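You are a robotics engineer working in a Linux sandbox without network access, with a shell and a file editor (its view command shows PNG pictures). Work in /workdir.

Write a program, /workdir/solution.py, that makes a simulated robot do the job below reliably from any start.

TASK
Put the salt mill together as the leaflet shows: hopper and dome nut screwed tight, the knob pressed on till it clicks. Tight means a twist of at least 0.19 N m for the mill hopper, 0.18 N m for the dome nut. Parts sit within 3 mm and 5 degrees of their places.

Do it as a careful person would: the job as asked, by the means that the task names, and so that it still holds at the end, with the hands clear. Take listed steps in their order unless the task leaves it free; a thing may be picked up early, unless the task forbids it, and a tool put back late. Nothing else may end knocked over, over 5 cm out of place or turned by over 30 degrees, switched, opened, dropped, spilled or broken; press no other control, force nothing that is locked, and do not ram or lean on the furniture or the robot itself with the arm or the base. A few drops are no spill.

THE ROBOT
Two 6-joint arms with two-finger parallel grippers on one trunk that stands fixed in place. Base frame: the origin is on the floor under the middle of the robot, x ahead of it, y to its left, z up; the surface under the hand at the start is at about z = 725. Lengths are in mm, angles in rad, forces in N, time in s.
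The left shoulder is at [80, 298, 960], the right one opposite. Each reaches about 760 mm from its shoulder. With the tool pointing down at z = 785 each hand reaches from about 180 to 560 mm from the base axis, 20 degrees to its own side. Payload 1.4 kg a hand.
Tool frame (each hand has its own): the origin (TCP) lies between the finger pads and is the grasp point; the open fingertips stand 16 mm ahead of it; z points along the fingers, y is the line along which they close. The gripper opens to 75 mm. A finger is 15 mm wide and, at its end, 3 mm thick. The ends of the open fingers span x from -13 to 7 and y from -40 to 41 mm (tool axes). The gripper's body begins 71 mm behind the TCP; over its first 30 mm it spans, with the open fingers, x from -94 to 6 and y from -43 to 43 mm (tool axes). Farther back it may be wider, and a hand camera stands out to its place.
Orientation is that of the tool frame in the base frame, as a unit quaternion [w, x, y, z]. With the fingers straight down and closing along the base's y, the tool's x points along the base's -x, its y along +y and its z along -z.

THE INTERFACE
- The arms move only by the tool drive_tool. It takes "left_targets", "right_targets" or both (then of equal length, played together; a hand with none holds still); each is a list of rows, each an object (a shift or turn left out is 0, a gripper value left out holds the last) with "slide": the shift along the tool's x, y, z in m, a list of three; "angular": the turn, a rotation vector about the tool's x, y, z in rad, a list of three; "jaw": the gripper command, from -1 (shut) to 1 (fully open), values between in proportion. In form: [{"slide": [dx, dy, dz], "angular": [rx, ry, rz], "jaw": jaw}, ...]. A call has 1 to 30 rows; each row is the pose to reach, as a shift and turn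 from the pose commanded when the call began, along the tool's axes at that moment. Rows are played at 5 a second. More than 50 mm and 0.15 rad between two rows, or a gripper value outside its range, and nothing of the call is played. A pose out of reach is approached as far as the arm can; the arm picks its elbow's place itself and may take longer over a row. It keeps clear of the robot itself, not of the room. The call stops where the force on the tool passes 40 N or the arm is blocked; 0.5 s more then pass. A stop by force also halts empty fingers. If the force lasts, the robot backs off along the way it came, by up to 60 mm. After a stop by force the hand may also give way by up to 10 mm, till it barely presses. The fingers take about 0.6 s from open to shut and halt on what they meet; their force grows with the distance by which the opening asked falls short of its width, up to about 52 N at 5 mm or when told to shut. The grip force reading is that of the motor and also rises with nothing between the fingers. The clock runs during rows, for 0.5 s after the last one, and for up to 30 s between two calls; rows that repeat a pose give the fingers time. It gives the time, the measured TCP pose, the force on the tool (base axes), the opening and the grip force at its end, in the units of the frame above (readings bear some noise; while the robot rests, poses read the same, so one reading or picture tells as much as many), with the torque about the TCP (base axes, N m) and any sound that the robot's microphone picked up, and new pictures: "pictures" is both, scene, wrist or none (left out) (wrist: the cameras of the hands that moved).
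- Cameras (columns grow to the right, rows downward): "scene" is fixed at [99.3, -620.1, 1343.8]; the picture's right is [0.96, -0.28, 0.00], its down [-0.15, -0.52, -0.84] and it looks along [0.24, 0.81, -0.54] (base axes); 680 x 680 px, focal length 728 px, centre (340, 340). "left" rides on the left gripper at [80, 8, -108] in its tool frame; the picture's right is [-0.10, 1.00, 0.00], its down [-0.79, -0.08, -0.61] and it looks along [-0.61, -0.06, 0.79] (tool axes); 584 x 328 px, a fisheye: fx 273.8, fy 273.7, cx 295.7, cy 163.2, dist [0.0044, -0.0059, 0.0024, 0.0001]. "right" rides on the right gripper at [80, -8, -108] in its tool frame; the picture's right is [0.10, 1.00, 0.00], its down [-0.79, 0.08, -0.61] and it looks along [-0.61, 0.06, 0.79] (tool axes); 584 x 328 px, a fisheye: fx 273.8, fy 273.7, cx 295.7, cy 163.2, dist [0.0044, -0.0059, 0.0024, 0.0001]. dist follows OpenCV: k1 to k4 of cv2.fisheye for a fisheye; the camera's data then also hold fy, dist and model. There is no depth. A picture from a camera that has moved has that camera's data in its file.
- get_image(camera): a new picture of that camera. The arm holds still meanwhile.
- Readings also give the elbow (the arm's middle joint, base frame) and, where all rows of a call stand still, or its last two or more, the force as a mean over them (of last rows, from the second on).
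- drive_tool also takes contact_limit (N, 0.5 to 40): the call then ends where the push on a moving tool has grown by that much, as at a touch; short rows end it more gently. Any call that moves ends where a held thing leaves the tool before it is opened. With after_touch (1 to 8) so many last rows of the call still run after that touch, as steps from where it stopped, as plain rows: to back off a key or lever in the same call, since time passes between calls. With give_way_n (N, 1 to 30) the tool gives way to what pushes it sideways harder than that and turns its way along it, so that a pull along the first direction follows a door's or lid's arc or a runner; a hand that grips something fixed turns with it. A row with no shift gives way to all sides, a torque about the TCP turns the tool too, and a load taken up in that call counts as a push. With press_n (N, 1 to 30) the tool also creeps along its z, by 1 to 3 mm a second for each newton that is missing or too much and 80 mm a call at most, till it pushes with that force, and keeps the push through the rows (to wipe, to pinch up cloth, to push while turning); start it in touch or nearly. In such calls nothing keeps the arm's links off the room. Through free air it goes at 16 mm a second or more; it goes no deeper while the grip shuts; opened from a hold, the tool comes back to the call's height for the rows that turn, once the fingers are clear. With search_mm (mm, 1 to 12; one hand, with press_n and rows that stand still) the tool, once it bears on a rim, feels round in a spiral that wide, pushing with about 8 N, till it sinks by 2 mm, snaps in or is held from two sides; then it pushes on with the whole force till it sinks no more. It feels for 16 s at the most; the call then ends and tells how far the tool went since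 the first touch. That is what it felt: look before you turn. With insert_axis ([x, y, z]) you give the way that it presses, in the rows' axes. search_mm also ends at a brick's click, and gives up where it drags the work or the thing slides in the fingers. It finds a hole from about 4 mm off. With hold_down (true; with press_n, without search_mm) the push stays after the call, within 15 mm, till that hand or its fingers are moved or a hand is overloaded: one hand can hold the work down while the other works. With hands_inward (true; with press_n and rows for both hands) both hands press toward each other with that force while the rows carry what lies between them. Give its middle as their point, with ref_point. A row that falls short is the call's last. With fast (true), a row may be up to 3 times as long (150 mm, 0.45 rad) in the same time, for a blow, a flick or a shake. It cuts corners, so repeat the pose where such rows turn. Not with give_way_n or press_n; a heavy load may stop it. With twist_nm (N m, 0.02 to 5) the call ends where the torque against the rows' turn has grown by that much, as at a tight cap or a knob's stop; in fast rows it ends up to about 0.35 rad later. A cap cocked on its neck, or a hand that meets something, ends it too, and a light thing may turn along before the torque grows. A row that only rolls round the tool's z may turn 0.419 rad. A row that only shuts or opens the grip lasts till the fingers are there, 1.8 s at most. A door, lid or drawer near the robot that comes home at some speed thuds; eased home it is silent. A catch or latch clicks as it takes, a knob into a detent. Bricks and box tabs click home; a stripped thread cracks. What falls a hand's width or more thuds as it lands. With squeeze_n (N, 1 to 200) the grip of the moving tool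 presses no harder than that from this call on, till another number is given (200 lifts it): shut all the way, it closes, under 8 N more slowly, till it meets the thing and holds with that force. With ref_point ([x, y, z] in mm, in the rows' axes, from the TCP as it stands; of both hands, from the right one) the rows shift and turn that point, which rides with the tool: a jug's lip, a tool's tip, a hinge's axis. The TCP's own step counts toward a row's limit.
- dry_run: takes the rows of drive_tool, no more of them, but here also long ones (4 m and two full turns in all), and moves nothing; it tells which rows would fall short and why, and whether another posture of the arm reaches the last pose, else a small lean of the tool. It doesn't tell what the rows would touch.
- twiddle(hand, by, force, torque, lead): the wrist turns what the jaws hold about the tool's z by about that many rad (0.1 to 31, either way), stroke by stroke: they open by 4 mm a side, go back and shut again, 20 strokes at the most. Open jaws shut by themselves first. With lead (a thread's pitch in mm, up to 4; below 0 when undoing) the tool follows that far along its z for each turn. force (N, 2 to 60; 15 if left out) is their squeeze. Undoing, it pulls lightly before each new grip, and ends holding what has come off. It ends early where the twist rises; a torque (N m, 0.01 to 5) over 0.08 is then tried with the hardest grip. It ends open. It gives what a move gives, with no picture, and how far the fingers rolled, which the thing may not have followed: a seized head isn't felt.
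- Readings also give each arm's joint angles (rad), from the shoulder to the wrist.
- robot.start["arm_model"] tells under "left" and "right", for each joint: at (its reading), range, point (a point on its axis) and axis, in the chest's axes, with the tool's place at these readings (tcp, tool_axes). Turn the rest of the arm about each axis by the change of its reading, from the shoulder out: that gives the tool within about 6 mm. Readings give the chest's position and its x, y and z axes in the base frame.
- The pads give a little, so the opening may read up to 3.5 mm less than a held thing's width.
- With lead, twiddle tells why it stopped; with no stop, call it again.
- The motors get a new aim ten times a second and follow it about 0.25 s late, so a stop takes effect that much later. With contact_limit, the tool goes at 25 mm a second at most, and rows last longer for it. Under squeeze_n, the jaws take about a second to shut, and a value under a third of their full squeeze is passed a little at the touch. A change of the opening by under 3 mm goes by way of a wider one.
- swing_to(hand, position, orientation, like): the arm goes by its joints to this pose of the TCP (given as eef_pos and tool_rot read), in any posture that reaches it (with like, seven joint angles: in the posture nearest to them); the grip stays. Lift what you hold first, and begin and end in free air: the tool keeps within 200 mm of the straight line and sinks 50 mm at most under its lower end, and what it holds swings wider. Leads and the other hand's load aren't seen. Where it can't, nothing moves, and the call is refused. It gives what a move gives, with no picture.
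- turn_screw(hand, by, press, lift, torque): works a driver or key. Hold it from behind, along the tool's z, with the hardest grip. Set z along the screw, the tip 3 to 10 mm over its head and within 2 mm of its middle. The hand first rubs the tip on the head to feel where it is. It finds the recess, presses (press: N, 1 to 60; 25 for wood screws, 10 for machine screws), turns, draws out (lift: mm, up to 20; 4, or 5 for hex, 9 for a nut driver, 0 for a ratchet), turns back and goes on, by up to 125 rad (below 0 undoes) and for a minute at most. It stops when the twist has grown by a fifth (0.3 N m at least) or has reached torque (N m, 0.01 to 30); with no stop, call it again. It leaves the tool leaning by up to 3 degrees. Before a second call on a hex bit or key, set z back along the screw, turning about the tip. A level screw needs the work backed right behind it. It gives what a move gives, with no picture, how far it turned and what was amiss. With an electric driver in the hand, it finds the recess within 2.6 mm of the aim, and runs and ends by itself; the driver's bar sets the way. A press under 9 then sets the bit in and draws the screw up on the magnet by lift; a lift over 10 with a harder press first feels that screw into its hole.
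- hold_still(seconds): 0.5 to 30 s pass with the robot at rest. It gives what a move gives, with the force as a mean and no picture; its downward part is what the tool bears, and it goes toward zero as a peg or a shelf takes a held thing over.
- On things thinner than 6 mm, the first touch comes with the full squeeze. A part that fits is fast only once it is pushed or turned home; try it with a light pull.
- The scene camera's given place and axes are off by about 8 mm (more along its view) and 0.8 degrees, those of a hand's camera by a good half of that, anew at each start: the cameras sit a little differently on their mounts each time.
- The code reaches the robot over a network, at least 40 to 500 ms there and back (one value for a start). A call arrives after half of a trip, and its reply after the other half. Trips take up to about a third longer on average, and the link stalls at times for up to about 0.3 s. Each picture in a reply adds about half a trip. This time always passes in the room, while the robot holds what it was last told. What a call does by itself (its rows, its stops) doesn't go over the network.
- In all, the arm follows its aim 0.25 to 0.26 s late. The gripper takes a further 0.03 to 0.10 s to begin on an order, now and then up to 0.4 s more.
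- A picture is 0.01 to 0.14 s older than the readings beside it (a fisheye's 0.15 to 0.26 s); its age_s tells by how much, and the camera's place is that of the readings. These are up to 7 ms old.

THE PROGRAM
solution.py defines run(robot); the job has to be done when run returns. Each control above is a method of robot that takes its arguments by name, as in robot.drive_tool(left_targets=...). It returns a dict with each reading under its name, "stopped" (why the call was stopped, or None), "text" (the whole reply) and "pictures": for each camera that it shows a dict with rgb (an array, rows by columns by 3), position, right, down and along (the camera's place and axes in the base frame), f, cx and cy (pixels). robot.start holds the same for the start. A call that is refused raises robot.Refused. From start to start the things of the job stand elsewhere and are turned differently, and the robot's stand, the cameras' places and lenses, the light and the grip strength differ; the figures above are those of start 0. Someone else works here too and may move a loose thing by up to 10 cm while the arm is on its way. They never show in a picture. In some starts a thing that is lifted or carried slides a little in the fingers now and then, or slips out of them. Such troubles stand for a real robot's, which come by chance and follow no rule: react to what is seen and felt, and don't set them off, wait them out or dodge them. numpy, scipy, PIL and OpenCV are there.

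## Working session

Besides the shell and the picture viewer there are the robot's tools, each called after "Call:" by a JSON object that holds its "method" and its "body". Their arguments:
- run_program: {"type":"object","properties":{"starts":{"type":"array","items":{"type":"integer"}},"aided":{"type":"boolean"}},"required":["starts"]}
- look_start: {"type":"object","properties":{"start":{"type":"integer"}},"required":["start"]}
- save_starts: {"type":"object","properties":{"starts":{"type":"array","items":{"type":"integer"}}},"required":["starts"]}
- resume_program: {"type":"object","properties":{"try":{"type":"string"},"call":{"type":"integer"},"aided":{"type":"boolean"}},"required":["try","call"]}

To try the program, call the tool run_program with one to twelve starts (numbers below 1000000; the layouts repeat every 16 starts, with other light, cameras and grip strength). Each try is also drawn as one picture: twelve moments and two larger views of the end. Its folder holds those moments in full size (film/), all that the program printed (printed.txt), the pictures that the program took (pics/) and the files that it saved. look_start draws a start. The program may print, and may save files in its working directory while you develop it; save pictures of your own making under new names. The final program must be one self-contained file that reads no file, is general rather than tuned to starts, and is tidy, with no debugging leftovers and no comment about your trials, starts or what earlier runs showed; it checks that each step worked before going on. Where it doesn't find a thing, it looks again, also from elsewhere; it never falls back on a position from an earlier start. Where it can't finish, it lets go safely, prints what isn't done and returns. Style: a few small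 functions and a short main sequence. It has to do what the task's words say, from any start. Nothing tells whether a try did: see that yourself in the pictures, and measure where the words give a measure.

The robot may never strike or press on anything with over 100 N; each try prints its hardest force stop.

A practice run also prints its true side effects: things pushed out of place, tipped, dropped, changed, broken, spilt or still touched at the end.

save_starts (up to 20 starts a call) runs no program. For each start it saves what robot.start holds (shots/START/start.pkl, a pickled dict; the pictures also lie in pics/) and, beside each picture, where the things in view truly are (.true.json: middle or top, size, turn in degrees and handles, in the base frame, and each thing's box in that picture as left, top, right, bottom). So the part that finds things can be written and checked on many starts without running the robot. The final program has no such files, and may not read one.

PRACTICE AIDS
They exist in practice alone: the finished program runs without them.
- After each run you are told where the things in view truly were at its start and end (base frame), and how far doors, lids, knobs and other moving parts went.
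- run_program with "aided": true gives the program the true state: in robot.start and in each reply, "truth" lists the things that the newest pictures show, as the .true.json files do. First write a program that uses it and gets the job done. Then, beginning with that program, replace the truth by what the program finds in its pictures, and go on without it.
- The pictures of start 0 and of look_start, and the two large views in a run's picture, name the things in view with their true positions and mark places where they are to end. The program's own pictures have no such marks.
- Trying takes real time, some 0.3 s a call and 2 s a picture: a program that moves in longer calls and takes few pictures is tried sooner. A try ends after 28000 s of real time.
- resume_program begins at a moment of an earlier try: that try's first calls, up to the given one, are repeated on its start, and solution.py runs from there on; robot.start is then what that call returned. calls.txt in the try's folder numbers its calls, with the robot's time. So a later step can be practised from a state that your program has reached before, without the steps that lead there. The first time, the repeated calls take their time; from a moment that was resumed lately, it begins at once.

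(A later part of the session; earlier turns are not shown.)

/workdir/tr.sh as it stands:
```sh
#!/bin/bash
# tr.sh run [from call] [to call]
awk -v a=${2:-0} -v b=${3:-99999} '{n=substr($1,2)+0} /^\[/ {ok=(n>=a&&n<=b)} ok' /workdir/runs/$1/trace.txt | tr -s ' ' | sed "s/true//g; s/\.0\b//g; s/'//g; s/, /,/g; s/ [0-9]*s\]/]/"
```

```bash
cd /workdir; ls; wc -l src/*.py; ./tr.sh 027_start80 | head -150
```

```text
G0.pkl
__pycache__
bias.py
calls.py
chainset.py
chaintest.py
core.py
dev
e1.py
e2.py
e3.py
ed.py
final.sh
hop.py
jl.py
lay.py
leaveq.py
ledges.py
lib0.py
lint.py
mk.sh
mock.py
nut.py
old
pics
plan_test.py
py
reach.py
runs
shots
solution.py
src
start0
surv.py
t.py
t2.py
t3.py
torq.py
tr.sh
util.py
v
   162 src/a_geometry.py
   226 src/b_camera.py
   215 src/c_shapes.py
   174 src/d_arm.py
    58 src/e_find.py
   244 src/f_bench.py
   196 src/g_hands.py
   533 src/h_steps.py
    57 src/i_main.py
  1865 total
[24] found [base] [0.9] [435.8,58.6,723.6] ([450,55] y-90 t0 z725)
[50] found [base] [0.9] [437.5,56.9,725.6] ([450,55] y-90 t0 z725)
[50] found [hopper] [1.1] [290.4,150.2,727.1] ([303,149] y112 t0 z725)
[50] found [drawer] [0.9] [278.1,255.1,727.2] ([287,266] y-164 t0 z725)
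[50] found [lid] [1.1] [452.1,-85.1,724.9] ([465,-87] y-145 t0 z725)
[50] found [burr ring] [1.2] [366.5,166.3,725.9] ([379,165] y-90 t0 z725)
[50] found [collar] [1.2] [252.8,-99.7,727.8] ([266,-101] y71 t0 z725)
[50] found [crank] [0.9,0.3,0.5,0.3] [379.3,-44.4,726.3] ([382,-79] y-107 t0 z725)
[50] found [spindle rest] [1] [373.4,283,725.1] ([386,281] y-80 t0 z725)
[50] found [spindle] [0.8] [374.3,283.5,731.8] ([386,281] y-80 t0 z731)
[50] found [dome nut] [1.1] [281.6,34,725.5] ([294,32] y-20 t0 z725)
[50] found [knob] [0.9,0.4] [493.2,-177,725.1] ([506,-179] y-73 t0 z725)
[50] base [437.5 56.9 724.9] 0 ([450,55] y-90 t0 z725)
[50] hopper [290.4 150.2 725.5] 0 ([303,149] y112 t0 z725)
[50] drawer [278.1 255.1 725.6] -74 ([287,266] y-164 t0 z725)
[50] lid [452.1 -85.1 724.8] -0 ([465,-87] y-145 t0 z725)
[50] burr ring [366.5 166.3 725.1] -0 ([379,165] y-90 t0 z725)
[50] collar [252.8 -99.7 725.3] 0 ([266,-101] y71 t0 z725)
[50] crank [379.3 -44.4 725.3] -108 ([382,-79] y-107 t0 z725)
[50] spindle rest [373.4 283. 724.6] 10 ([386,281] y-80 t0 z725)
[50] spindle [374.2 283.5 731.3] 10 ([386,281] y-80 t0 z731)
[50] dome nut [281.6 34. 723.6] 0 ([294,32] y-20 t0 z725)
[50] knob [ 493.2 -177. 725.3] -0 ([506,-179] y-73 t0 z725)
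[51] CHECKPOINT find the parts call 51 real 144 cpu 18
[54] measure dome nut 1 q0.77 d [-0.3 0.3 -0. ] r [-0. -0. -0.] at [281.3 34.3 725. ] 0 sup [56] ([294,32] y-20 t0 z725)
[58] grip dome nut 1 q0.67 d [ 0.5 0.2 -0. ] r [-0. 0. 0.] at [283. 35.1 724.9] -0 sup [46] ([295,33] y-21 t0 z725)
[65] measure dome nut 1 q0.84 d [ 0.7 -0.5 -0.2] r [-0. 0. -0.] at [302.8 -52.1 724.8] -0 sup [82] ([316,-53] y-20 t0 z725)
[67] measure drawer 1 q0.58 d [ 0.3 0.7 -0.3] r [-0. 0. -0.4] at [278.4 255.8 724.7] -74 sup [87] ([287,266] y-164 t0 z725)
[73] grip drawer 1 q0.49 d [ 0.3 -0.6 -0. ] r [-0.9 -0.2 -0. ] at [279.4 255.4 724.6] -74 sup [57] ([288,266] y-164 t0 z725)
[77] measure base 1 q0.56 d [-1. -0.6 -0.9] r [-0. -0. -0.] at [436.5 56.3 724.1] -0 sup [31] ([450,55] y-90 t0 z725)
[77] grip drawer 1 q0.45 d [-8.4 -0.5 -1.6] r [-0.5 13.2 0.8] at [339. 60.6 771.5] 6 sup [31] ([344,58] y-84 t12 z762)
[90] rear [drawer] -1 [-36.7,3.2,46.7] ([360,52] y-86 t13 z758)
[91] rear [drawer] -1 [-43.2,14.5,3.5] ([356,61] y-81 t5 z725)
[92] rear [drawer] -1 [-49.3,-12.2,10.2] ([350,36] y-82 t7 z728)
[93] rear [drawer] -1 [-32.4,-7.3,4.7] ([366,42] y-85 t6 z725)
[94] rear [drawer] -1 [-34.9,-6.8,4.9] ([364,49] y-92 t8 z725)
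[95] rear [drawer] -1 [-34.5,-6.4,5.5] ([364,49] y-92 t8 z725)
[98] measure base 1 q0.20 d [-1.6 -0.1 -0.1] r [ 0. -0. -0.9] at [435.9 56.8 724.9] -1 sup [16] ([474,55] y-86 t0 z725)
[98] measure base 1 q0.51 d [24.7 -1.2 -0.4] r [-0. 0. 4.3] at [462.2 55.7 724.6] 4 sup [16] ([474,55] y-86 t0 z725)
[98] grip drawer 1 q0.41 d [-1.8 -0.2 -0.2] r [-0.4 3.6 0.2] at [326.6 63.7 737.1] -8 sup [16] ([329,64] y-98 t6 z733)
[104] rear [drawer] 1 [-59,1.8,0] ([341,64] y-98 t1 z725)
[105] rear [drawer] 1 [-42.4,-1.3,0.3] ([358,61] y-99 t1 z725)
[106] rear [drawer] 1 [-47.7,18,3.5] ([353,80] y-98 t2 z727)
[107] rear [drawer] 1 [-41.8,18.9,-1] ([359,78] y-95 t3 z724)
[108] EXTRA left hand out of reach,approached as far as the arm can row 7 (row 7: the arm would meet the robots body; short by 5 mm and 0.017 rad)
[111] measure base 1 q0.38 d [7.9 2. 1. ] r [-0. 0. -0.] at [445.4 58.9 726. ] -0 sup [19] ([474,55] y-86 t0 z725)
[111] grip drawer 1 q0.40 d [1. 0.1 2. ] r [ 0.3 -1.7 -0.4] at [331.3 62.4 734.8] 8 sup [19] ([332,58] y-82 t1 z732)
[114] rear [drawer] -1 [-58.6,10.7,1.6] ([342,58] y-82 t1 z725)
[115] rear [drawer] -1 [-41,5.7,1.3] ([359,53] y-82 t0 z725)
[116] rear [drawer] -1 [-43.9,-8,10.1] ([356,40] y-82 t2 z732)
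[117] rear [drawer] -1 [-35.2,-6.3,1.8] ([365,43] y-84 t1 z725)
[118] rear [drawer] -1 [-36.9,-3.7,1.3] ([362,51] y-92 t2 z725)
[119] rear [drawer] -1 [-36.1,-3.4,2.3] ([362,51] y-92 t3 z725)
[122] measure base 1 q0.26 d [ 0.7 -0.8 -0.2] r [-0. 0. -0.1] at [438.2 56.1 724.8] -0 sup [18] ([474,55] y-86 t0 z725)
[122] measure base 1 q0.57 d [21.8 0.4 -0. ] r [-0. 0. 4.4] at [459.3 57.3 725. ] 4 sup [18] ([474,55] y-86 t0 z725)
[122] grip drawer 1 q0.43 d [ 0.2 -0.2 -0.4] r [ 0.2 -2.1 0.6] at [329.8 61.3 739.8] -8 sup [18] ([331,62] y-98 t0 z739)
[126] rear [drawer] 1 [-58.4,0.3,1.2] ([343,63] y-98 t2 z725)
[127] rear [drawer] 1 [-42.3,0.6,1.8] ([358,63] y-99 t2 z725)
[128] rear [drawer] 1 [-49.8,13.6,2.3] ([351,76] y-99 t2 z725)
[129] rear [drawer] 1 [-41,14.2,1.8] ([359,74] y-96 t4 z725)
[130] TROUBLE Trying to put the drawer in: the drawer does not enter its bay
[139] measure drawer 1 q0.57 d [ 1.3 0.1 -0.1] r [ 0. -0. -0.8] at [275.7 266.4 724.9] 59 sup [115] ([283,254] y-31 t0 z725)
[164] measure base 1 q0.29 d [-1.8 -2.8 0. ] r [0. 0. 4.5] at [435.7 54.1 725. ] 4 sup [157,195,262,172,153,155] ([474,55] y-86 t0 z725)
[164] found [base] [0.9] [461,56.1,724.4] ([474,55] y-86 t0 z725)
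[164] found [hopper] [0.105,0.124,0.028,0.164,-0.056,-0.019] [249,87.5,722.1] ([265,78] y107 t89 z721)
[164] found [drawer] [0.9] [275.7,265.1,726.9] ([283,254] y-31 t0 z725)
[164] found [lid] [1.1] [451.7,-85,724.8] ([465,-87] y-145 t0 z725)
[164] found [burr ring] [1.2] [366.2,166.3,725.3] ([379,165] y-90 t0 z725)
[164] found [collar] [1.1] [252.6,-99.6,725.5] ([266,-101] y71 t0 z725)
[164] found [crank] [0.9,0.5] [378.6,-44.3,725.3] ([382,-79] y-107 t0 z725)
[164] found [spindle rest] [1,0.2] [372.9,282.6,724.9] ([386,281] y-80 t0 z725)
[164] found [spindle] [0.9] [373.3,283.3,731.5] ([386,281] y-80 t0 z731)
[164] found [dome nut] [1.1] [302.8,-51.3,724.5] ([316,-53] y-20 t0 z725)
[164] found [knob] [0.9,0.4,0.1] [492.9,-176.9,725.4] ([506,-179] y-73 t0 z725)
[167] measure drawer 1 q0.60 d [-0.3 0.7 0.2] r [ 0. -0. 0.1] at [275.4 265.8 725.2] 59 sup [91] ([283,254] y-31 t0 z725)
[171] grip drawer 1 q0.55 d [1. 1.9 0.3] r [ 0.7 -0.4 -0.8] at [277.3 267.2 725.5] 58 sup [59] ([285,255] y-31 t0 z725)
[175] measure base 1 q0.61 d [ 1.3 0.6 -0.9] r [-0. 0. 0.1] at [462.3 56.7 724.1] 4 sup [36] ([474,55] y-86 t0 z725)
[175] grip drawer 1 q0.48 d [ 1.9 -0.1 -1.3] r [-0.1 -0.7 0.4] at [361. 46.1 743.6] 13 sup [36] ([361,42] y-77 t1 z744)
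[178] rear [drawer] -1 [-53.5,2.7,12.3] ([370,42] y-78 t1 z737)
[179] rear [drawer] -1 [-42,3.4,12.7] ([381,44] y-78 t3 z737)
[180] rear [drawer] -1 [-42.9,-2.3,14.3] ([382,39] y-77 t1 z738)
[181] rear [drawer] -1 [-36.4,0,13.1] ([387,43] y-80 t3 z737)
[182] rear [drawer] -1 [-31.2,0.6,10.8] ([392,49] y-87 t3 z737)
[183] rear [drawer] -1 [-18.3,-1.4,14.1] ([405,48] y-86 t0 z740)
[187] CHECKPOINT put the drawer in call 187 real 453 cpu 34
[190] measure base 1 q0.58 d [ 1.2 -0. -1.1] r [-0. -0. 0.4] at [462.2 56.1 723.9] 5 sup [58] ([474,54] y-86 t0 z725)
[190] drawer drawer 1 q0.69 d [0. 0. 0.] r [0. 0. 0.] at [404.3 51.3 736.5] 5 sup [58] ([403,48] y-86 t5 z732)
[190] gap [drawer] [[0.64,0.479],[0.68,0.535],[0.69,0.507],[0.69,0.525]] ([403,48] y-86 t5 z732)
[193] pushed [drawer] [-6.1,-0.9,-2.7] ([456,54] y-86 t0 z737)
[196] measure base 1 q0.58 d [ 0.9 0.1 -1.1] r [ 0. -0. -0.4] at [463.1 56.2 723.9] 4 sup [98] ([474,54] y-86 t0 z725)
[196] drawer drawer 1 q0.63 d [0. 0. 0.] r [0. 0. 0.] at [455.3 55.6 736.5] 4 sup [98] ([456,54] y-86 t0 z737)
[196] gap [drawer] [[0.25,0.183],[0.35,0.106],[0.62,0.03],[0.63,0.022]] ([456,54] y-86 t0 z737)
[197] CHECKPOINT push the drawer home call 197 real 480 cpu 38
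[199] measure crank 1 q0.62 d [0.6 0.9 0.1] r [-0. 0. 0.7] at [379.2 -43.4 725.1] -107 sup [80] ([382,-79] y-107 t0 z725)
[204] grip crank 1 q0.54 d [0.8 2. 0.4] r [0.8 1.5 1.4] at [379.3 -41.1 725.5] -105 sup [51] ([383,-78] y-106 t0 z725)
[211] measure crank 1 q0.58 d [-1.3 -0.2 0.4] r [-0. 0. 0.1] at [ 381. -123.4 725.4] -150 sup [9] ([363,-143] y-151 t0 z725)
[215] measure dome nut 1 q0.87 d [-0. -0.6 -0. ] r [-0. -0. -0.] at [302.8 -51.9 725. ] -0 sup [54] ([316,-53] y-20 t0 z725)
[220] grip dome nut 1 q0.96 d [-0.7 0.8 -0.5] r [0.1 0.1 0. ] at [303.3 -49.8 724.5] 0 sup [35] ([317,-52] y-22 t0 z725)
[227] measure dome nut 1 q0.71 d [ 0.8 -0.3 -0.3] r [ 0. -0. 0.] at [256.7 -29.4 724.7] 0 sup [71] ([270,-30] y-52 t0 z725)
[229] measure base 1 q0.63 d [-2.2 0.2 -0.1] r [-0. 0. 0.2] at [461. 56.4 724.9] 5 sup [136] ([474,54] y-86 t0 z725)
[234] grip base 1 q0.60 d [ 0.3 0.7 -0.1] r [ 0.5 -0.2 -0. ] at [461.1 56.6 724.8] 5 sup [114] ([474,55] y-86 t0 z725)
[239] slid [base] [-11.9,-8.5,-0] 0.033 729.7 ([419,38] y-85 t0 z725)
[240] slid [base] [1,0.3,-0] 0.023 729.5 ([407,30] y-85 t0 z725)
[245] measure base 2 q0.55 d [-0.2 -0.1 0.3] r [-0. 0. 3.5] at [393.8 31.9 725.3] 5 sup [221] ([407,30] y-85 t0 z725)
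[246] CHECKPOINT draw the base within reach call 246 real 566 cpu 41
[248] measure burr ring 1 q0.69 d [ 1.1 0.6 -0.2] r [0. 0. 0.] at [367.3 166.9 724.8] 0 sup [25] ([379,165] y-90 t0 z725)
[253] grip burr ring 1 q0.65 d [ 0.4 0.4 -0.1] r [0.3 0.1 0. ] at [368.6 168.9 724.7] 0 sup [10] ([380,166] y-89 t0 z725)
[257] offer [burr ring] [[-39.7,19.9,0.3],[96.8,50,-0.2]] -1 ([405,29] y-99 t1 z825)
[259] measure base 2 q0.47 d [-0. -0.2 0.3] r [ 0. 0. -0.1] at [393.7 31.8 725.3] 5 sup [150] ([407,30] y-85 t0 z725)
[259] watcher [] [-0.9,-1.1,-0.5] 0.405 30
[259] grip burr ring 1 q0.58 d [-0.9 -0.1 0.3] r [0.9 1. 0. ] at [392.1 31. 824.9] -10 sup [150,30] ([405,29] y-99 t1 z825)
[263] measure base 2 q0.56 d [0.1 0.2 0.4] r [-0. 0. 0.1] at [393.9 31.9 725.4] 5 sup [146] ([407,30] y-85 t0 z725)
[263] watcher [] [-0.7,0.4,-0.9] 0.465 25
[263] grip burr ring 1 q0.67 d [ 0.6 -0.3 -0.6] r [ 0.7 -0.1 -0. ] at [396.4 29.8 812.7] -10 sup [146,25] ([409,29] y-99 t2 z812)
[266] over [burr ring] 82 [0,0,0] [1.3,-0.9,4.7] ([408,31] y-100 t2 z811)
[267] dipped [burr ring,spindle] [0.4,-0.2,-4.6] ([407,31] y-100 t1 z802) ([386,281] y-80 t0 z731)
[268] lowered [burr ring] -0.25 [0.141,-0.032] ([407,31] y-100 t1 z797)
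[270] measure base 2 q0.57 d [ 0.3 -0.5 -0.3] r [ 0. 0. -0.1] at [394.2 31.4 724.7] 5 sup [104] ([407,30] y-85 t0 z725)
[270] watcher [] [-1.4,0.5,0.1] 0.48 30
[270] grip burr ring 1 q0.64 d [ 0.9 -1.1 -0.4] r [-2.6 -0.1 -0. ] at [395.5 30.7 796.2] -11 sup [104,30] ([407,31] y-100 t1 z797)
[275] measure base 2 q0.50 d [-1. 0.5 0.7] r [0. 0. 0.2] at [393.2 31.9 725.7] 5 sup [158] ([407,30] y-85 t0 z725)
[275] watcher [] [-0.5,-1.2,-0.7] 0.463 34
[275] measure burr ring 1 q0.67 d [-0.4 0.8 0.5] r [-1.2 0.9 -0. ] at [393.8 32.2 797.2] -11 sup [158,34] ([407,30] y-100 t0 z797)
[275] height [burr ring] 71.5 ([407,30] y-100 t0 z797)
[276] CHECKPOINT put the burr ring in call 276 real 632 cpu 45
[280] measure spindle 1 q0.60 d [ 1.5 -0.1 -0.4] r [-0. -0. -0.] at [374.8 283.2 730.6] 10 sup [93] ([386,281] y-80 t0 z731)
[288] grip spindle 1 q0.65 d [ 1.6 -0.5 -0. ] r [-0.2 -0.3 -0. ] at [376.4 283.1 730.6] 10 sup [80] ([386,282] y-80 t0 z731)
[291] offer [spindle] [[-40.4,19.3,-0],[13.2,49.8,0]] -1 ([403,34] y-117 t1 z831)
[293] measure base 3 q0.49 d [0.8 0.5 0.2] r [-0. 0. -0.5] at [394. 32.5 725.2] 5 sup [188] ([407,30] y-85 t0 z725)
[293] watcher [] [-0.542,0.384,-0.323] 0.52 143
[293] grip spindle 1 q0.62 d [-0.8 1. -0. ] r [-0.9 -0.9 0. ] at [390.7 35.7 833.2] -25 sup [188,143] ([403,34] y-117 t1 z831)
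[298] measure base 3 q0.61 d [-0.2 -0.4 0.5] r [-0. 0. 0.2] at [393.8 32.1 725.5] 5 sup [157] ([407,30] y-85 t0 z725)
[298] watcher [] [-0.2,1.1,-0.7] 0.542 136
[298] grip spindle 1 q0.63 d [ 0.9 -0.9 -0.1] r [-0.8 -0.8 -0. ] at [395.9 32.2 821.5] -25 sup [157,136] ([415,25] y-117 t11 z818)
[307] over [spindle] 82 [-0,0.2,99.1] [0.8,-0.6,0] ([413,26] y-117 t13 z809)
[308] dipped [spindle] [-1.6,1.8,92.5] ([412,26] y-117 t14 z803)
[309] slid [spindle] [2.6,-2.1,82.8] ([417,23] y-117 t14 z794)
[310] righted [spindle] [1.4,-2,82.1] ([408,29] y-117 t2 z794)
[311] lowered [spindle] 1.7 [0.028,-0.12] ([408,29] y-117 t2 z787)
[312] lowered [spindle] 1.7 [0.028,-0.12] ([408,29] y-117 t2 z787)
[314] measure base 3 q0.46 d [ 0.2 -0.2 -0.2] r [-0. 0. -0.] at [394. 31.9 724.8] 5 sup [148] ([407,30] y-85 t0 z725)
[314] watcher [] [-0.2,1.4,-0.2] 0.575 150
[314] grip spindle 1 q0.61 d [ 1.1 -1. -0.1] r [-1.3 -1.3 0. ] at [396.6 29.1 788.8] -25 sup [148,150] ([408,29] y-117 t2 z787)
[319] measure base 3 q0.54 d [ 0.1 -0. -0.2] r [-0. 0. -0.] at [394.1 31.9 724.8] 5 sup [151] ([407,30] y-85 t0 z725)
[319] watcher [] [-0.6,1,-0] 0.589 141
[319] measure spindle 1 q0.56 d [ 0.6 -0.9 0.9] r [-0.3 -0.3 0. ] at [394.6 31. 787.7] -25 sup [151,141] ([407,30] y-117 t0 z787)
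[319] height [spindle] 62.9 ([407,30] y-117 t0 z787)
[320] CHECKPOINT put the spindle in call 320 real 724 cpu 49
[320] TROUBLE Trying to put the hopper on: the hopper was not found
[351] measure base 1 q0.63 d [-0.2 -0.3 -0. ] r [0. 0. 0.2] at [393.9 31.6 724.8] 5 sup [196,196,254,23,132,150] ([407,30] y-85 t0 z725)
```

```bash
cd /workdir; cat src/a_geometry.py src/d_arm.py src/e_find.py
```

```text
from collections import namedtuple
from itertools import combinations, product

import cv2
import numpy as np
from scipy.sparse import coo_matrix
from scipy.sparse.csgraph import connected_components
from scipy.spatial import ConvexHull
from scipy.spatial.distance import cdist
from scipy.spatial.transform import Rotation

TABLE = 725.0
UP = np.array([0.0, 0.0, 1.0])
SIGN = {"left": -1, "right": 1}


# ---------------------------------------------------------------- geometry

def rot(vector):
    return Rotation.from_rotvec(vector).as_matrix()


def rotvec(matrix):
    return Rotation.from_matrix(matrix).as_rotvec()


def turn(axis, angle):
    """Rotation about the x, y or z axis (0, 1 or 2)."""
    matrix, (i, j) = np.eye(3), ((1, 2), (2, 0), (0, 1))[axis]
    matrix[i, i] = matrix[j, j] = np.cos(angle)
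    matrix[j, i], matrix[i, j] = np.sin(angle), -np.sin(angle)
    return matrix


def frame(position=(0, 0, 0), rotation=np.eye(3)):
    pose = np.eye(4)
    pose[:3, :3], pose[:3, 3] = rotation, position
    return pose


def upright(position, yaw=0.0):
    return frame(position, turn(2, yaw))


def tool(position, yaw=0.0, pitch=0.0, roll=0.0):
    """Tool pose: fingers down, leaning forward by pitch and heading along yaw (degrees)."""
    yaw, pitch, roll = np.radians([yaw, pitch, roll])
    return frame(position, turn(2, yaw) @ turn(1, np.pi - pitch) @ turn(0, roll))


def tool_angles(pose):
    return Rotation.from_matrix(pose[:3, :3] * [-1, 1, -1]).as_euler("ZYX", degrees=True) * [1, -1, -1]


def moved(pose, shift):
    return frame(shift) @ pose


def apply(pose, points):
    return np.asarray(points, float) @ pose[:3, :3].T + pose[:3, 3]


def inverse(pose):
    return frame(-pose[:3, :3].T @ pose[:3, 3], pose[:3, :3].T)


def heading(pose):
    return np.arctan2(pose[1, 0], pose[0, 0])


def wrap(angle, period=2 * np.pi):
    return (angle + period / 2) % period - period / 2


def tilt(pose):
    return np.arccos(np.clip(pose[2, 2], -1, 1))


def unit(vectors):
    return vectors / np.maximum(np.linalg.norm(vectors, axis=-1, keepdims=True), 1e-9)


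def skew(vectors):
    return np.cross(np.eye(3), vectors[..., None, :])


# ---------------------------------------------------------------- the arm's kinematics

LINKS = np.array([(0, 0, 0), (20, 0, 0), (0, 0, 264), (-60, 0, 245), (0, 0, 73.9), (0, 0, 0), (44, 0, 166.4)])
AXES = (2, 1, 1, 1, 0, 2)
LOWEST = np.array([-1.6, -1.45, 0.54, -1.47, 0.12, -1.98])
HIGHEST = np.array([1.9, 1.95, 2.9, 1.47, 3.02, 1.98])
MASSES = ((1.5, (0, 0, 130)), (1.0, (-55, 0, 125)), (0.5, (-50, 0, 55)), (0.4, (0, 0, 0)), (0.65, (5, 0, 75)))


def shoulder(side):
    return np.array([60.0, -300.0 * SIGN[side], 960.0])


def senses(side):
    return np.array([SIGN[side], 1, 1, 1, SIGN[side], SIGN[side]])


def chain(side, q):
    """Frames of the six links and of the tool."""
    angles = senses(side) * (q - [0, 0, 0, 0, np.pi / 2, 0])
    frames = [frame(shoulder(side))]
    for link, axis, angle in zip(LINKS, AXES, angles):
        frames.append(frames[-1] @ frame(link, turn(axis, angle)))
    return np.array(frames[1:] + [frames[-1] @ frame(LINKS[6])])


def jacobian(side, frames, point):
    axes = frames[range(6), :3, AXES] * senses(side)[:, None]
    return np.vstack([np.cross(axes, point - frames[:6, :3, 3]).T, axes.T])


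def gravity_torque(side, frames):
    torque = np.zeros(6)
    for link, (mass, centre) in enumerate(MASSES, 1):
        torque[:link + 1] -= 0.00981 * mass * jacobian(side, frames, apply(frames[link], centre))[2, :link + 1]
    return torque


def joints_for(side, pose, straightest=0.25):
    """Joint angles for a tool pose; one beyond the straightest elbow's reach is drawn back level."""
    wrist = apply(pose, -LINKS[6]) - shoulder(side)
    azimuth = np.arctan2(wrist[1], wrist[0])
    local = turn(2, -azimuth) @ pose[:3, :3]
    swing, lean = -np.arcsin(np.clip(local[1, 2], -1, 1)), np.arctan2(local[0, 2], local[2, 2]) % (2 * np.pi)
    roll = heading(turn(0, -swing) @ turn(1, -lean) @ local)
    out = np.hypot(*wrist[:2]) - LINKS[1, 0] - LINKS[4, 2] * np.sin(lean)
    high = wrist[2] - LINKS[4, 2] * np.cos(lean)
    upper, fore = np.linalg.norm(LINKS[2:4], axis=1)
    crook = np.arctan2(-LINKS[3, 0], LINKS[3, 2])
    out = min(out, np.sqrt(max(upper ** 2 + fore ** 2 + 2 * upper * fore * np.cos(straightest - crook) - high ** 2, 0)))
    bend = np.arccos(np.clip((out ** 2 + high ** 2 - upper ** 2 - fore ** 2) / (2 * upper * fore), -1, 1))
    lift = np.arctan2(out, high) - np.arctan2(fore * np.sin(bend), upper + fore * np.cos(bend))
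    elbow = bend + crook
    return senses(side) * [azimuth, lift, elbow, lean - lift - elbow, swing, roll] + [0, 0, 0, 0, np.pi / 2, 0]


def joints_read(side, reply):
    """The motors' angles, from the coarse reading of the joints and the finer one of the tool."""
    q = np.radians(np.round(np.degrees(np.delete(reply[f"{side}_joint angles"], 2)), 1))
    frames, weights = chain(side, q), np.array([0.005] * 3 + [0.85] * 3)
    rotation = Rotation.from_quat(np.roll(reply[f"{side}_tool_rot"], -1)).as_matrix()
    miss = np.r_[reply[f"{side}_eef_pos"] - frames[6, :3, 3], rotvec(rotation @ frames[6, :3, :3].T)] * weights
    slopes = jacobian(side, frames, frames[6, :3, 3]) * weights[:, None]
    return q + np.linalg.solve(slopes.T @ slopes + np.eye(6), slopes.T @ miss)


def allowed(side, q):
    """The nearest command that the joints allow."""
    if q[2] < LOWEST[2] - 0.04:
        q = joints_for(side, chain(side, q)[6], LOWEST[2] - 0.04)
    return np.clip(q, LOWEST - 0.04, HIGHEST + 0.04)


def slack(q):
    """How far the joints are from their limits (rad)."""
    return min(np.min(q - LOWEST), np.min(HIGHEST - q))


# ---------------------------------------------------------------- moving a soft arm

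STIFFNESS = np.array([80.0, 80, 80, 40, 10, 10])
FRICTION = np.array([0.004, 0.022, 0.013, 0.013, 0.0105, 0.0115])
SCATTER = np.array([0.002, 0.005, 0.005, 0.005, 0.003, 0.003])
BACKLASH = np.array([0.0027, 0.001, 0.0, 0.0005, 0.0023, 0.0015])
FINGERTIP = np.array([1.5, 0, 16])


class Trouble(Exception):
    """A step did not go as planned; it may be tried again."""


def between(start, end, step):
    """Poses on the straight way from start to end."""
    a, b = tool_angles(start), tool_angles(end)
    count = int(max(np.linalg.norm(end[:3, 3] - start[:3, 3]) / step, np.linalg.norm(b - a) / 5)) + 1
    return [tool(row[:3], *row[3:]) for row in np.linspace(np.r_[start[:3, 3], a], np.r_[end[:3, 3], b], count + 1)[1:]]


class Arm:
    """One arm. Poses are true ones; q are the motors' readings and aim is their command."""

    def __init__(self, robot, side):
        self.robot, self.side = robot, side
        self.stand, self.errors, self.play, self.lag = np.eye(4), USUAL_ERRORS, np.zeros(6), np.zeros(6)
        self.q, self.sag, self.friction = np.zeros(6), np.zeros(6), FRICTION
        self.held, self.hold, self.grip, self.middle = None, None, None, 0.8
        self.other, self.heard = None, ""
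        self.read(robot.start)
        self.relax()

    def read(self, reply):
        q = joints_read(self.side, reply)
        self.lag = np.clip(self.lag - (q - self.q), -BACKLASH, BACKLASH)
        self.play = self.play * np.exp(-4 * np.abs(q - self.q).max())
        self.q, self.opening = q, reply[f"{self.side}_grip_width"]
        self.heard += str(reply.get("heard", ""))

    def relax(self):
        """Commands the pose in which the arm stands, which ends any push and makes the command known."""
        self.aim = allowed(self.side, self.q)
        pose = chain(self.side, self.aim)[6]
        quaternion = np.roll(Rotation.from_matrix(pose[:3, :3]).as_quat(), 1)
        self.read(self.robot.swing_to(hand=self.side, position=pose[:3, 3].tolist(), orientation=quaternion.tolist()))

    @property
    def joints(self):
        return true_joints(self.side, self.q + self.lag, self.errors) + self.play

    @property
    def pose(self):
        return self.frames(self.joints)[6]

    @property
    def part(self):
        return self.pose @ self.grip

    def squared(self):
        """The held part's pose in the hand, set square and midway between the pads."""
        point, axis = apply(self.grip, self.hold.point), self.grip[:3, 2]
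        return frame((point[0], self.middle, point[2]), rot(np.cross(axis, axis * [1, 0, 1]))) @ frame(-point) @ self.grip

    def frames(self, joints):
        return self.stand @ chain(self.side, joints)

    def joints_at(self, pose):
        return joints_for(self.side, inverse(self.stand) @ pose)

    def readings_at(self, pose):
        joints = self.joints_at(pose)
        q = joints - (self.joints - self.q)
        return q + joints - self.play - true_joints(self.side, q + self.lag, self.errors)

    def lead(self, q, force, torque=(0, 0, 0)):
        """By how much the command must lead the joints for the hand to exert a force (N) and torque (N m)."""
        frames = self.frames(q + self.joints - self.q)
        return jacobian(self.side, frames, frames[6, :3, 3]).T @ np.r_[np.array(force) / 1000, torque] / STIFFNESS

    def drive(self, aims, opening=None, **options):
        """Plays joint commands as rows."""
        jaw = {} if opening is None else {"jaw": float(np.clip(opening / 37.5 - 1, -1, 1))}
        while len(aims):
            aims, back = self.smoothed(aims), inverse(chain(self.side, self.aim)[6])
            steps = [back @ chain(self.side, aim)[6] for aim in aims[:30]]
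            rows = [{"slide": (step[:3, 3] / 1000).tolist(), "angular": rotvec(step[:3, :3]).tolist(), **jaw} for step in steps]
            reply = self.robot.drive_tool(**{f"{self.side}_targets": rows}, **options)
            self.aim, aims = aims[len(rows) - 1], aims[30:]
            self.read(reply)
            self.other.read(reply)
            if reply["stopped"] or "out of reach" in reply["text"]:
                self.relax()
            if reply["stopped"]:
                self.other.aim = self.other.q
                raise Trouble(reply["stopped"])

    def aims_for(self, poses):
        """Commands that lead each joint through poses by its friction."""
        aims, expected = [self.aim], self.q
        for q in map(self.readings_at, poses):
            way = np.sign(q - expected) * (np.abs(q - expected) > 0.002)
            kept = expected + self.sag + np.clip(aims[-1] - expected - self.sag, -self.friction, self.friction)
            aims.append(np.where(way, q + self.sag + way * (self.friction + BACKLASH) + np.abs(way) * self.lag, kept))
            expected = np.where(way, q, expected)
        return aims[1:]

    def smoothed(self, aims):
        """Puts in commands between those that are too far apart for a row."""
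        rows, rest = [self.aim], [allowed(self.side, aim) for aim in aims]
        while rest:
            step = inverse(chain(self.side, rows[-1])[6]) @ chain(self.side, rest[0])[6]
            if np.linalg.norm(step[:3, 3]) > 48 or np.linalg.norm(rotvec(step[:3, :3])) > 0.145:
                rest.insert(0, (rows[-1] + rest[0]) / 2)
            else:
                rows.append(rest.pop(0))
        return rows[1:]

    def follow(self, poses, opening=None, force=(0, 0, 0), rest=1, **options):
        """Moves through poses, with a push if one is given; the fingers go to the opening first."""
        aims = [aim + self.lead(aim, force) for aim in self.aims_for(poses)]
        self.drive([self.aim] * (opening is not None) + aims + aims[-1:] * rest, opening, **options)

    def go(self, pose, step=25, **how):
        self.follow(between(self.pose, pose, step), **how)

    def rise(self, height, step=10):
        self.go(moved(self.pose, height * UP), step)

    def jaws(self, opening, **options):
        self.drive([self.aim] * 2, opening, **options)

    def nudge(self, change, brace=0):
        """Turns some joints a little; the others rest in the middle of their friction."""
        way = np.sign(change)
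        self.drive([self.q + self.sag + brace + change + way * (self.friction + BACKLASH) + np.abs(way) * self.lag] * 2)

    def dip(self, depth):
        """Lowers the hand by the shoulder alone, which keeps it in line better than all joints together."""
        self.nudge(np.eye(6)[1] * depth / np.hypot(*(self.pose[:3, 3] - shoulder(self.side))[:2]), -0.003 * np.eye(6)[2])

    def settle(self, goal, point, tolerance=0.5, height=1.5, gap=0, tries=12):
        """Brings a point of the hand to where the goal has it, or to a dip of gap above that, by the fewest joints."""
        for _ in range(tries):
            frames = self.frames(self.joints)
            slopes = jacobian(self.side, frames, apply(frames[6], point))
            miss = np.r_[apply(goal, point) - apply(frames[6], point), rotvec(goal[:3, :3] @ frames[6, :3, :3].T)]
            weights = np.diag(1 / np.r_[tolerance, tolerance, height, 0.022, 0.022, 0.035])
            weights[:2, 2] = -bool(gap) * slopes[:2, 1] / slopes[2, 1] / tolerance
            slopes, miss = weights @ slopes, weights @ (miss + gap * slopes[:, 1] / slopes[2, 1])
            if np.hypot(*miss[:2]) < 1 and np.abs(miss).max() < 1:
                return
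            changes = [np.linalg.pinv(slopes * used) @ miss * used for used in np.array(list(product((0, 1), repeat=6)))[1:]]
            change = min(changes, key=lambda change: ((miss - slopes @ change) ** 2).sum() + 0.1 * ((slopes * SCATTER * (change != 0)) ** 2).sum())
            before = self.q
            self.nudge(change)
            self.learn_friction(before, np.sign(change))

    def learn_friction(self, before, way):
        """After a free move from the joint angles before, notes how much lead each joint has needed."""
        surplus = way * (self.aim - self.q - self.sag) - np.abs(way) * self.friction
        surplus = np.where(way * (self.q - before) > 0.002, surplus, np.maximum(surplus, 0.005) * np.abs(way)).clip(-0.012, 0.012)
        self.sag = np.clip(self.sag + 0.18 * way * surplus, -0.8 * FRICTION, 0.8 * FRICTION)
        self.friction = np.clip(self.friction + 0.18 * surplus, 0.6 * FRICTION, 1.5 * FRICTION)

    def twist(self):
        """The clockwise torque (N m) that the wrist's springs put on what the fingertips hold."""
        frames = self.frames(self.joints)
        share = np.linalg.solve(jacobian(self.side, frames, apply(frames[6], FINGERTIP)), -np.eye(6)[5])
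        return (share * STIFFNESS * (self.aim - self.q - np.sign(share) * FRICTION))[4:].sum()

    def picture(self):
        return View(self.side, self.robot.get_image(camera=self.side)["pictures"][self.side], self.opening, self.lag, self.stand)


# ---------------------------------------------------------------- finding things on the table

CELL, MARGIN = 1.5, 90


class Plan:
    """The edges that several views agree on, as maps seen from above, one for each height."""

    def __init__(self, views, low, high):
        self.views, self.maps = views, {}
        self.grid = np.stack(np.meshgrid(*[np.arange(a, b, CELL) for a, b in zip(low, high)], indexing="ij"), -1)

    def edges_at(self, height):
        if height not in self.maps:
            points = np.dstack([self.grid, np.full(self.grid.shape[:2], TABLE + height)])[::4, ::4]
            size = np.array(points.shape[1::-1]) * 4
            stretch = lambda coarse: cv2.warpAffine(coarse.astype(np.float32), np.eye(2, 3) * 4, size, borderMode=cv2.BORDER_REPLICATE)
            total, weights = 0, 0.3
            for view in self.views:
                pixels, offset = stretch(view.pixels(points)), view.pose[:3, 3] - points
                weight = stretch(offset[..., 2] * 300 ** 2 / np.linalg.norm(offset, axis=2) ** 3).clip(0, 2)
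                weight *= cv2.remap(view.free, pixels, None, cv2.INTER_NEAREST)
                tones = cv2.remap(view.tones, pixels, None, cv2.INTER_LINEAR)
                slope = cv2.Sobel(tones, -1, 0, 1) + 1j * cv2.Sobel(tones, -1, 1, 0)
                total = total + weight * (slope ** 2).sum(2) / ((np.abs(slope) ** 2).sum(2) + 9)
                weights = weights + weight
            self.maps[height] = [np.pad(cv2.GaussianBlur(part / weights, (0, 0), 0.8), MARGIN) for part in (total.real, total.imag)]
        return self.maps[height]

    def candidates(self, shape, poses, count):
        """The likeliest places of a shape that rests on the table in one of the given poses."""
        best, which = np.zeros(self.grid.shape[:2], np.float32), np.zeros(self.grid.shape[:2], int)
        for k, pose in enumerate(poses):
            starts, ends = edges_of(shape, pose, np.array([9.0, 5, 3000]), 4.5)
            points, along = (starts + ends) / 2, (ends - starts) @ [1, 1j, 0]
            seen = (np.abs(along) > 1.5) & (distance_to([(shape, pose)], points + SIGHT_LINE * UP) > -0.6).all(0)
            seen &= distance_to([(shape, pose)], points + 9 * UP) > 0.5
            score = np.zeros_like(best)
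            for point, way in zip(points[seen], -(along[seen] / np.abs(along[seen])) ** 2):
                i, j = np.round(point[:2] / CELL).astype(int) + MARGIN
                for edges, factor in zip(self.edges_at(5 * round(point[2] / 5)), (way.real, way.imag)):
                    cv2.scaleAdd(edges[i:i + score.shape[0], j:j + score.shape[1]], factor, score, score)
            score /= seen.sum()
            which[score > best] = k
            best = np.maximum(best, score)
        peaks = np.argwhere((best == cv2.dilate(best, np.ones((13, 13)))) & (best > 0))
        peaks = peaks[np.argsort(-best[tuple(peaks.T)])[:count]]
        return [(best[i, j], moved(poses[which[i, j]], (*self.grid[i, j], TABLE))) for i, j in peaks]

    def discolour(self, shape, pose, views):
        """A penalty for a colour that is not the shape's."""
        if shape.tint is None:
            return 0
        table = np.dstack([self.grid, np.full(self.grid.shape[:2], TABLE)])[::12, ::12].reshape(-1, 3)
        tints = [view.colour(apply(pose, shape.inside)) - view.colour(table[view.sees(table)]) for view in views]
        return max(0, np.linalg.norm(np.median(tints, 0) - shape.tint) - 0.2)
```

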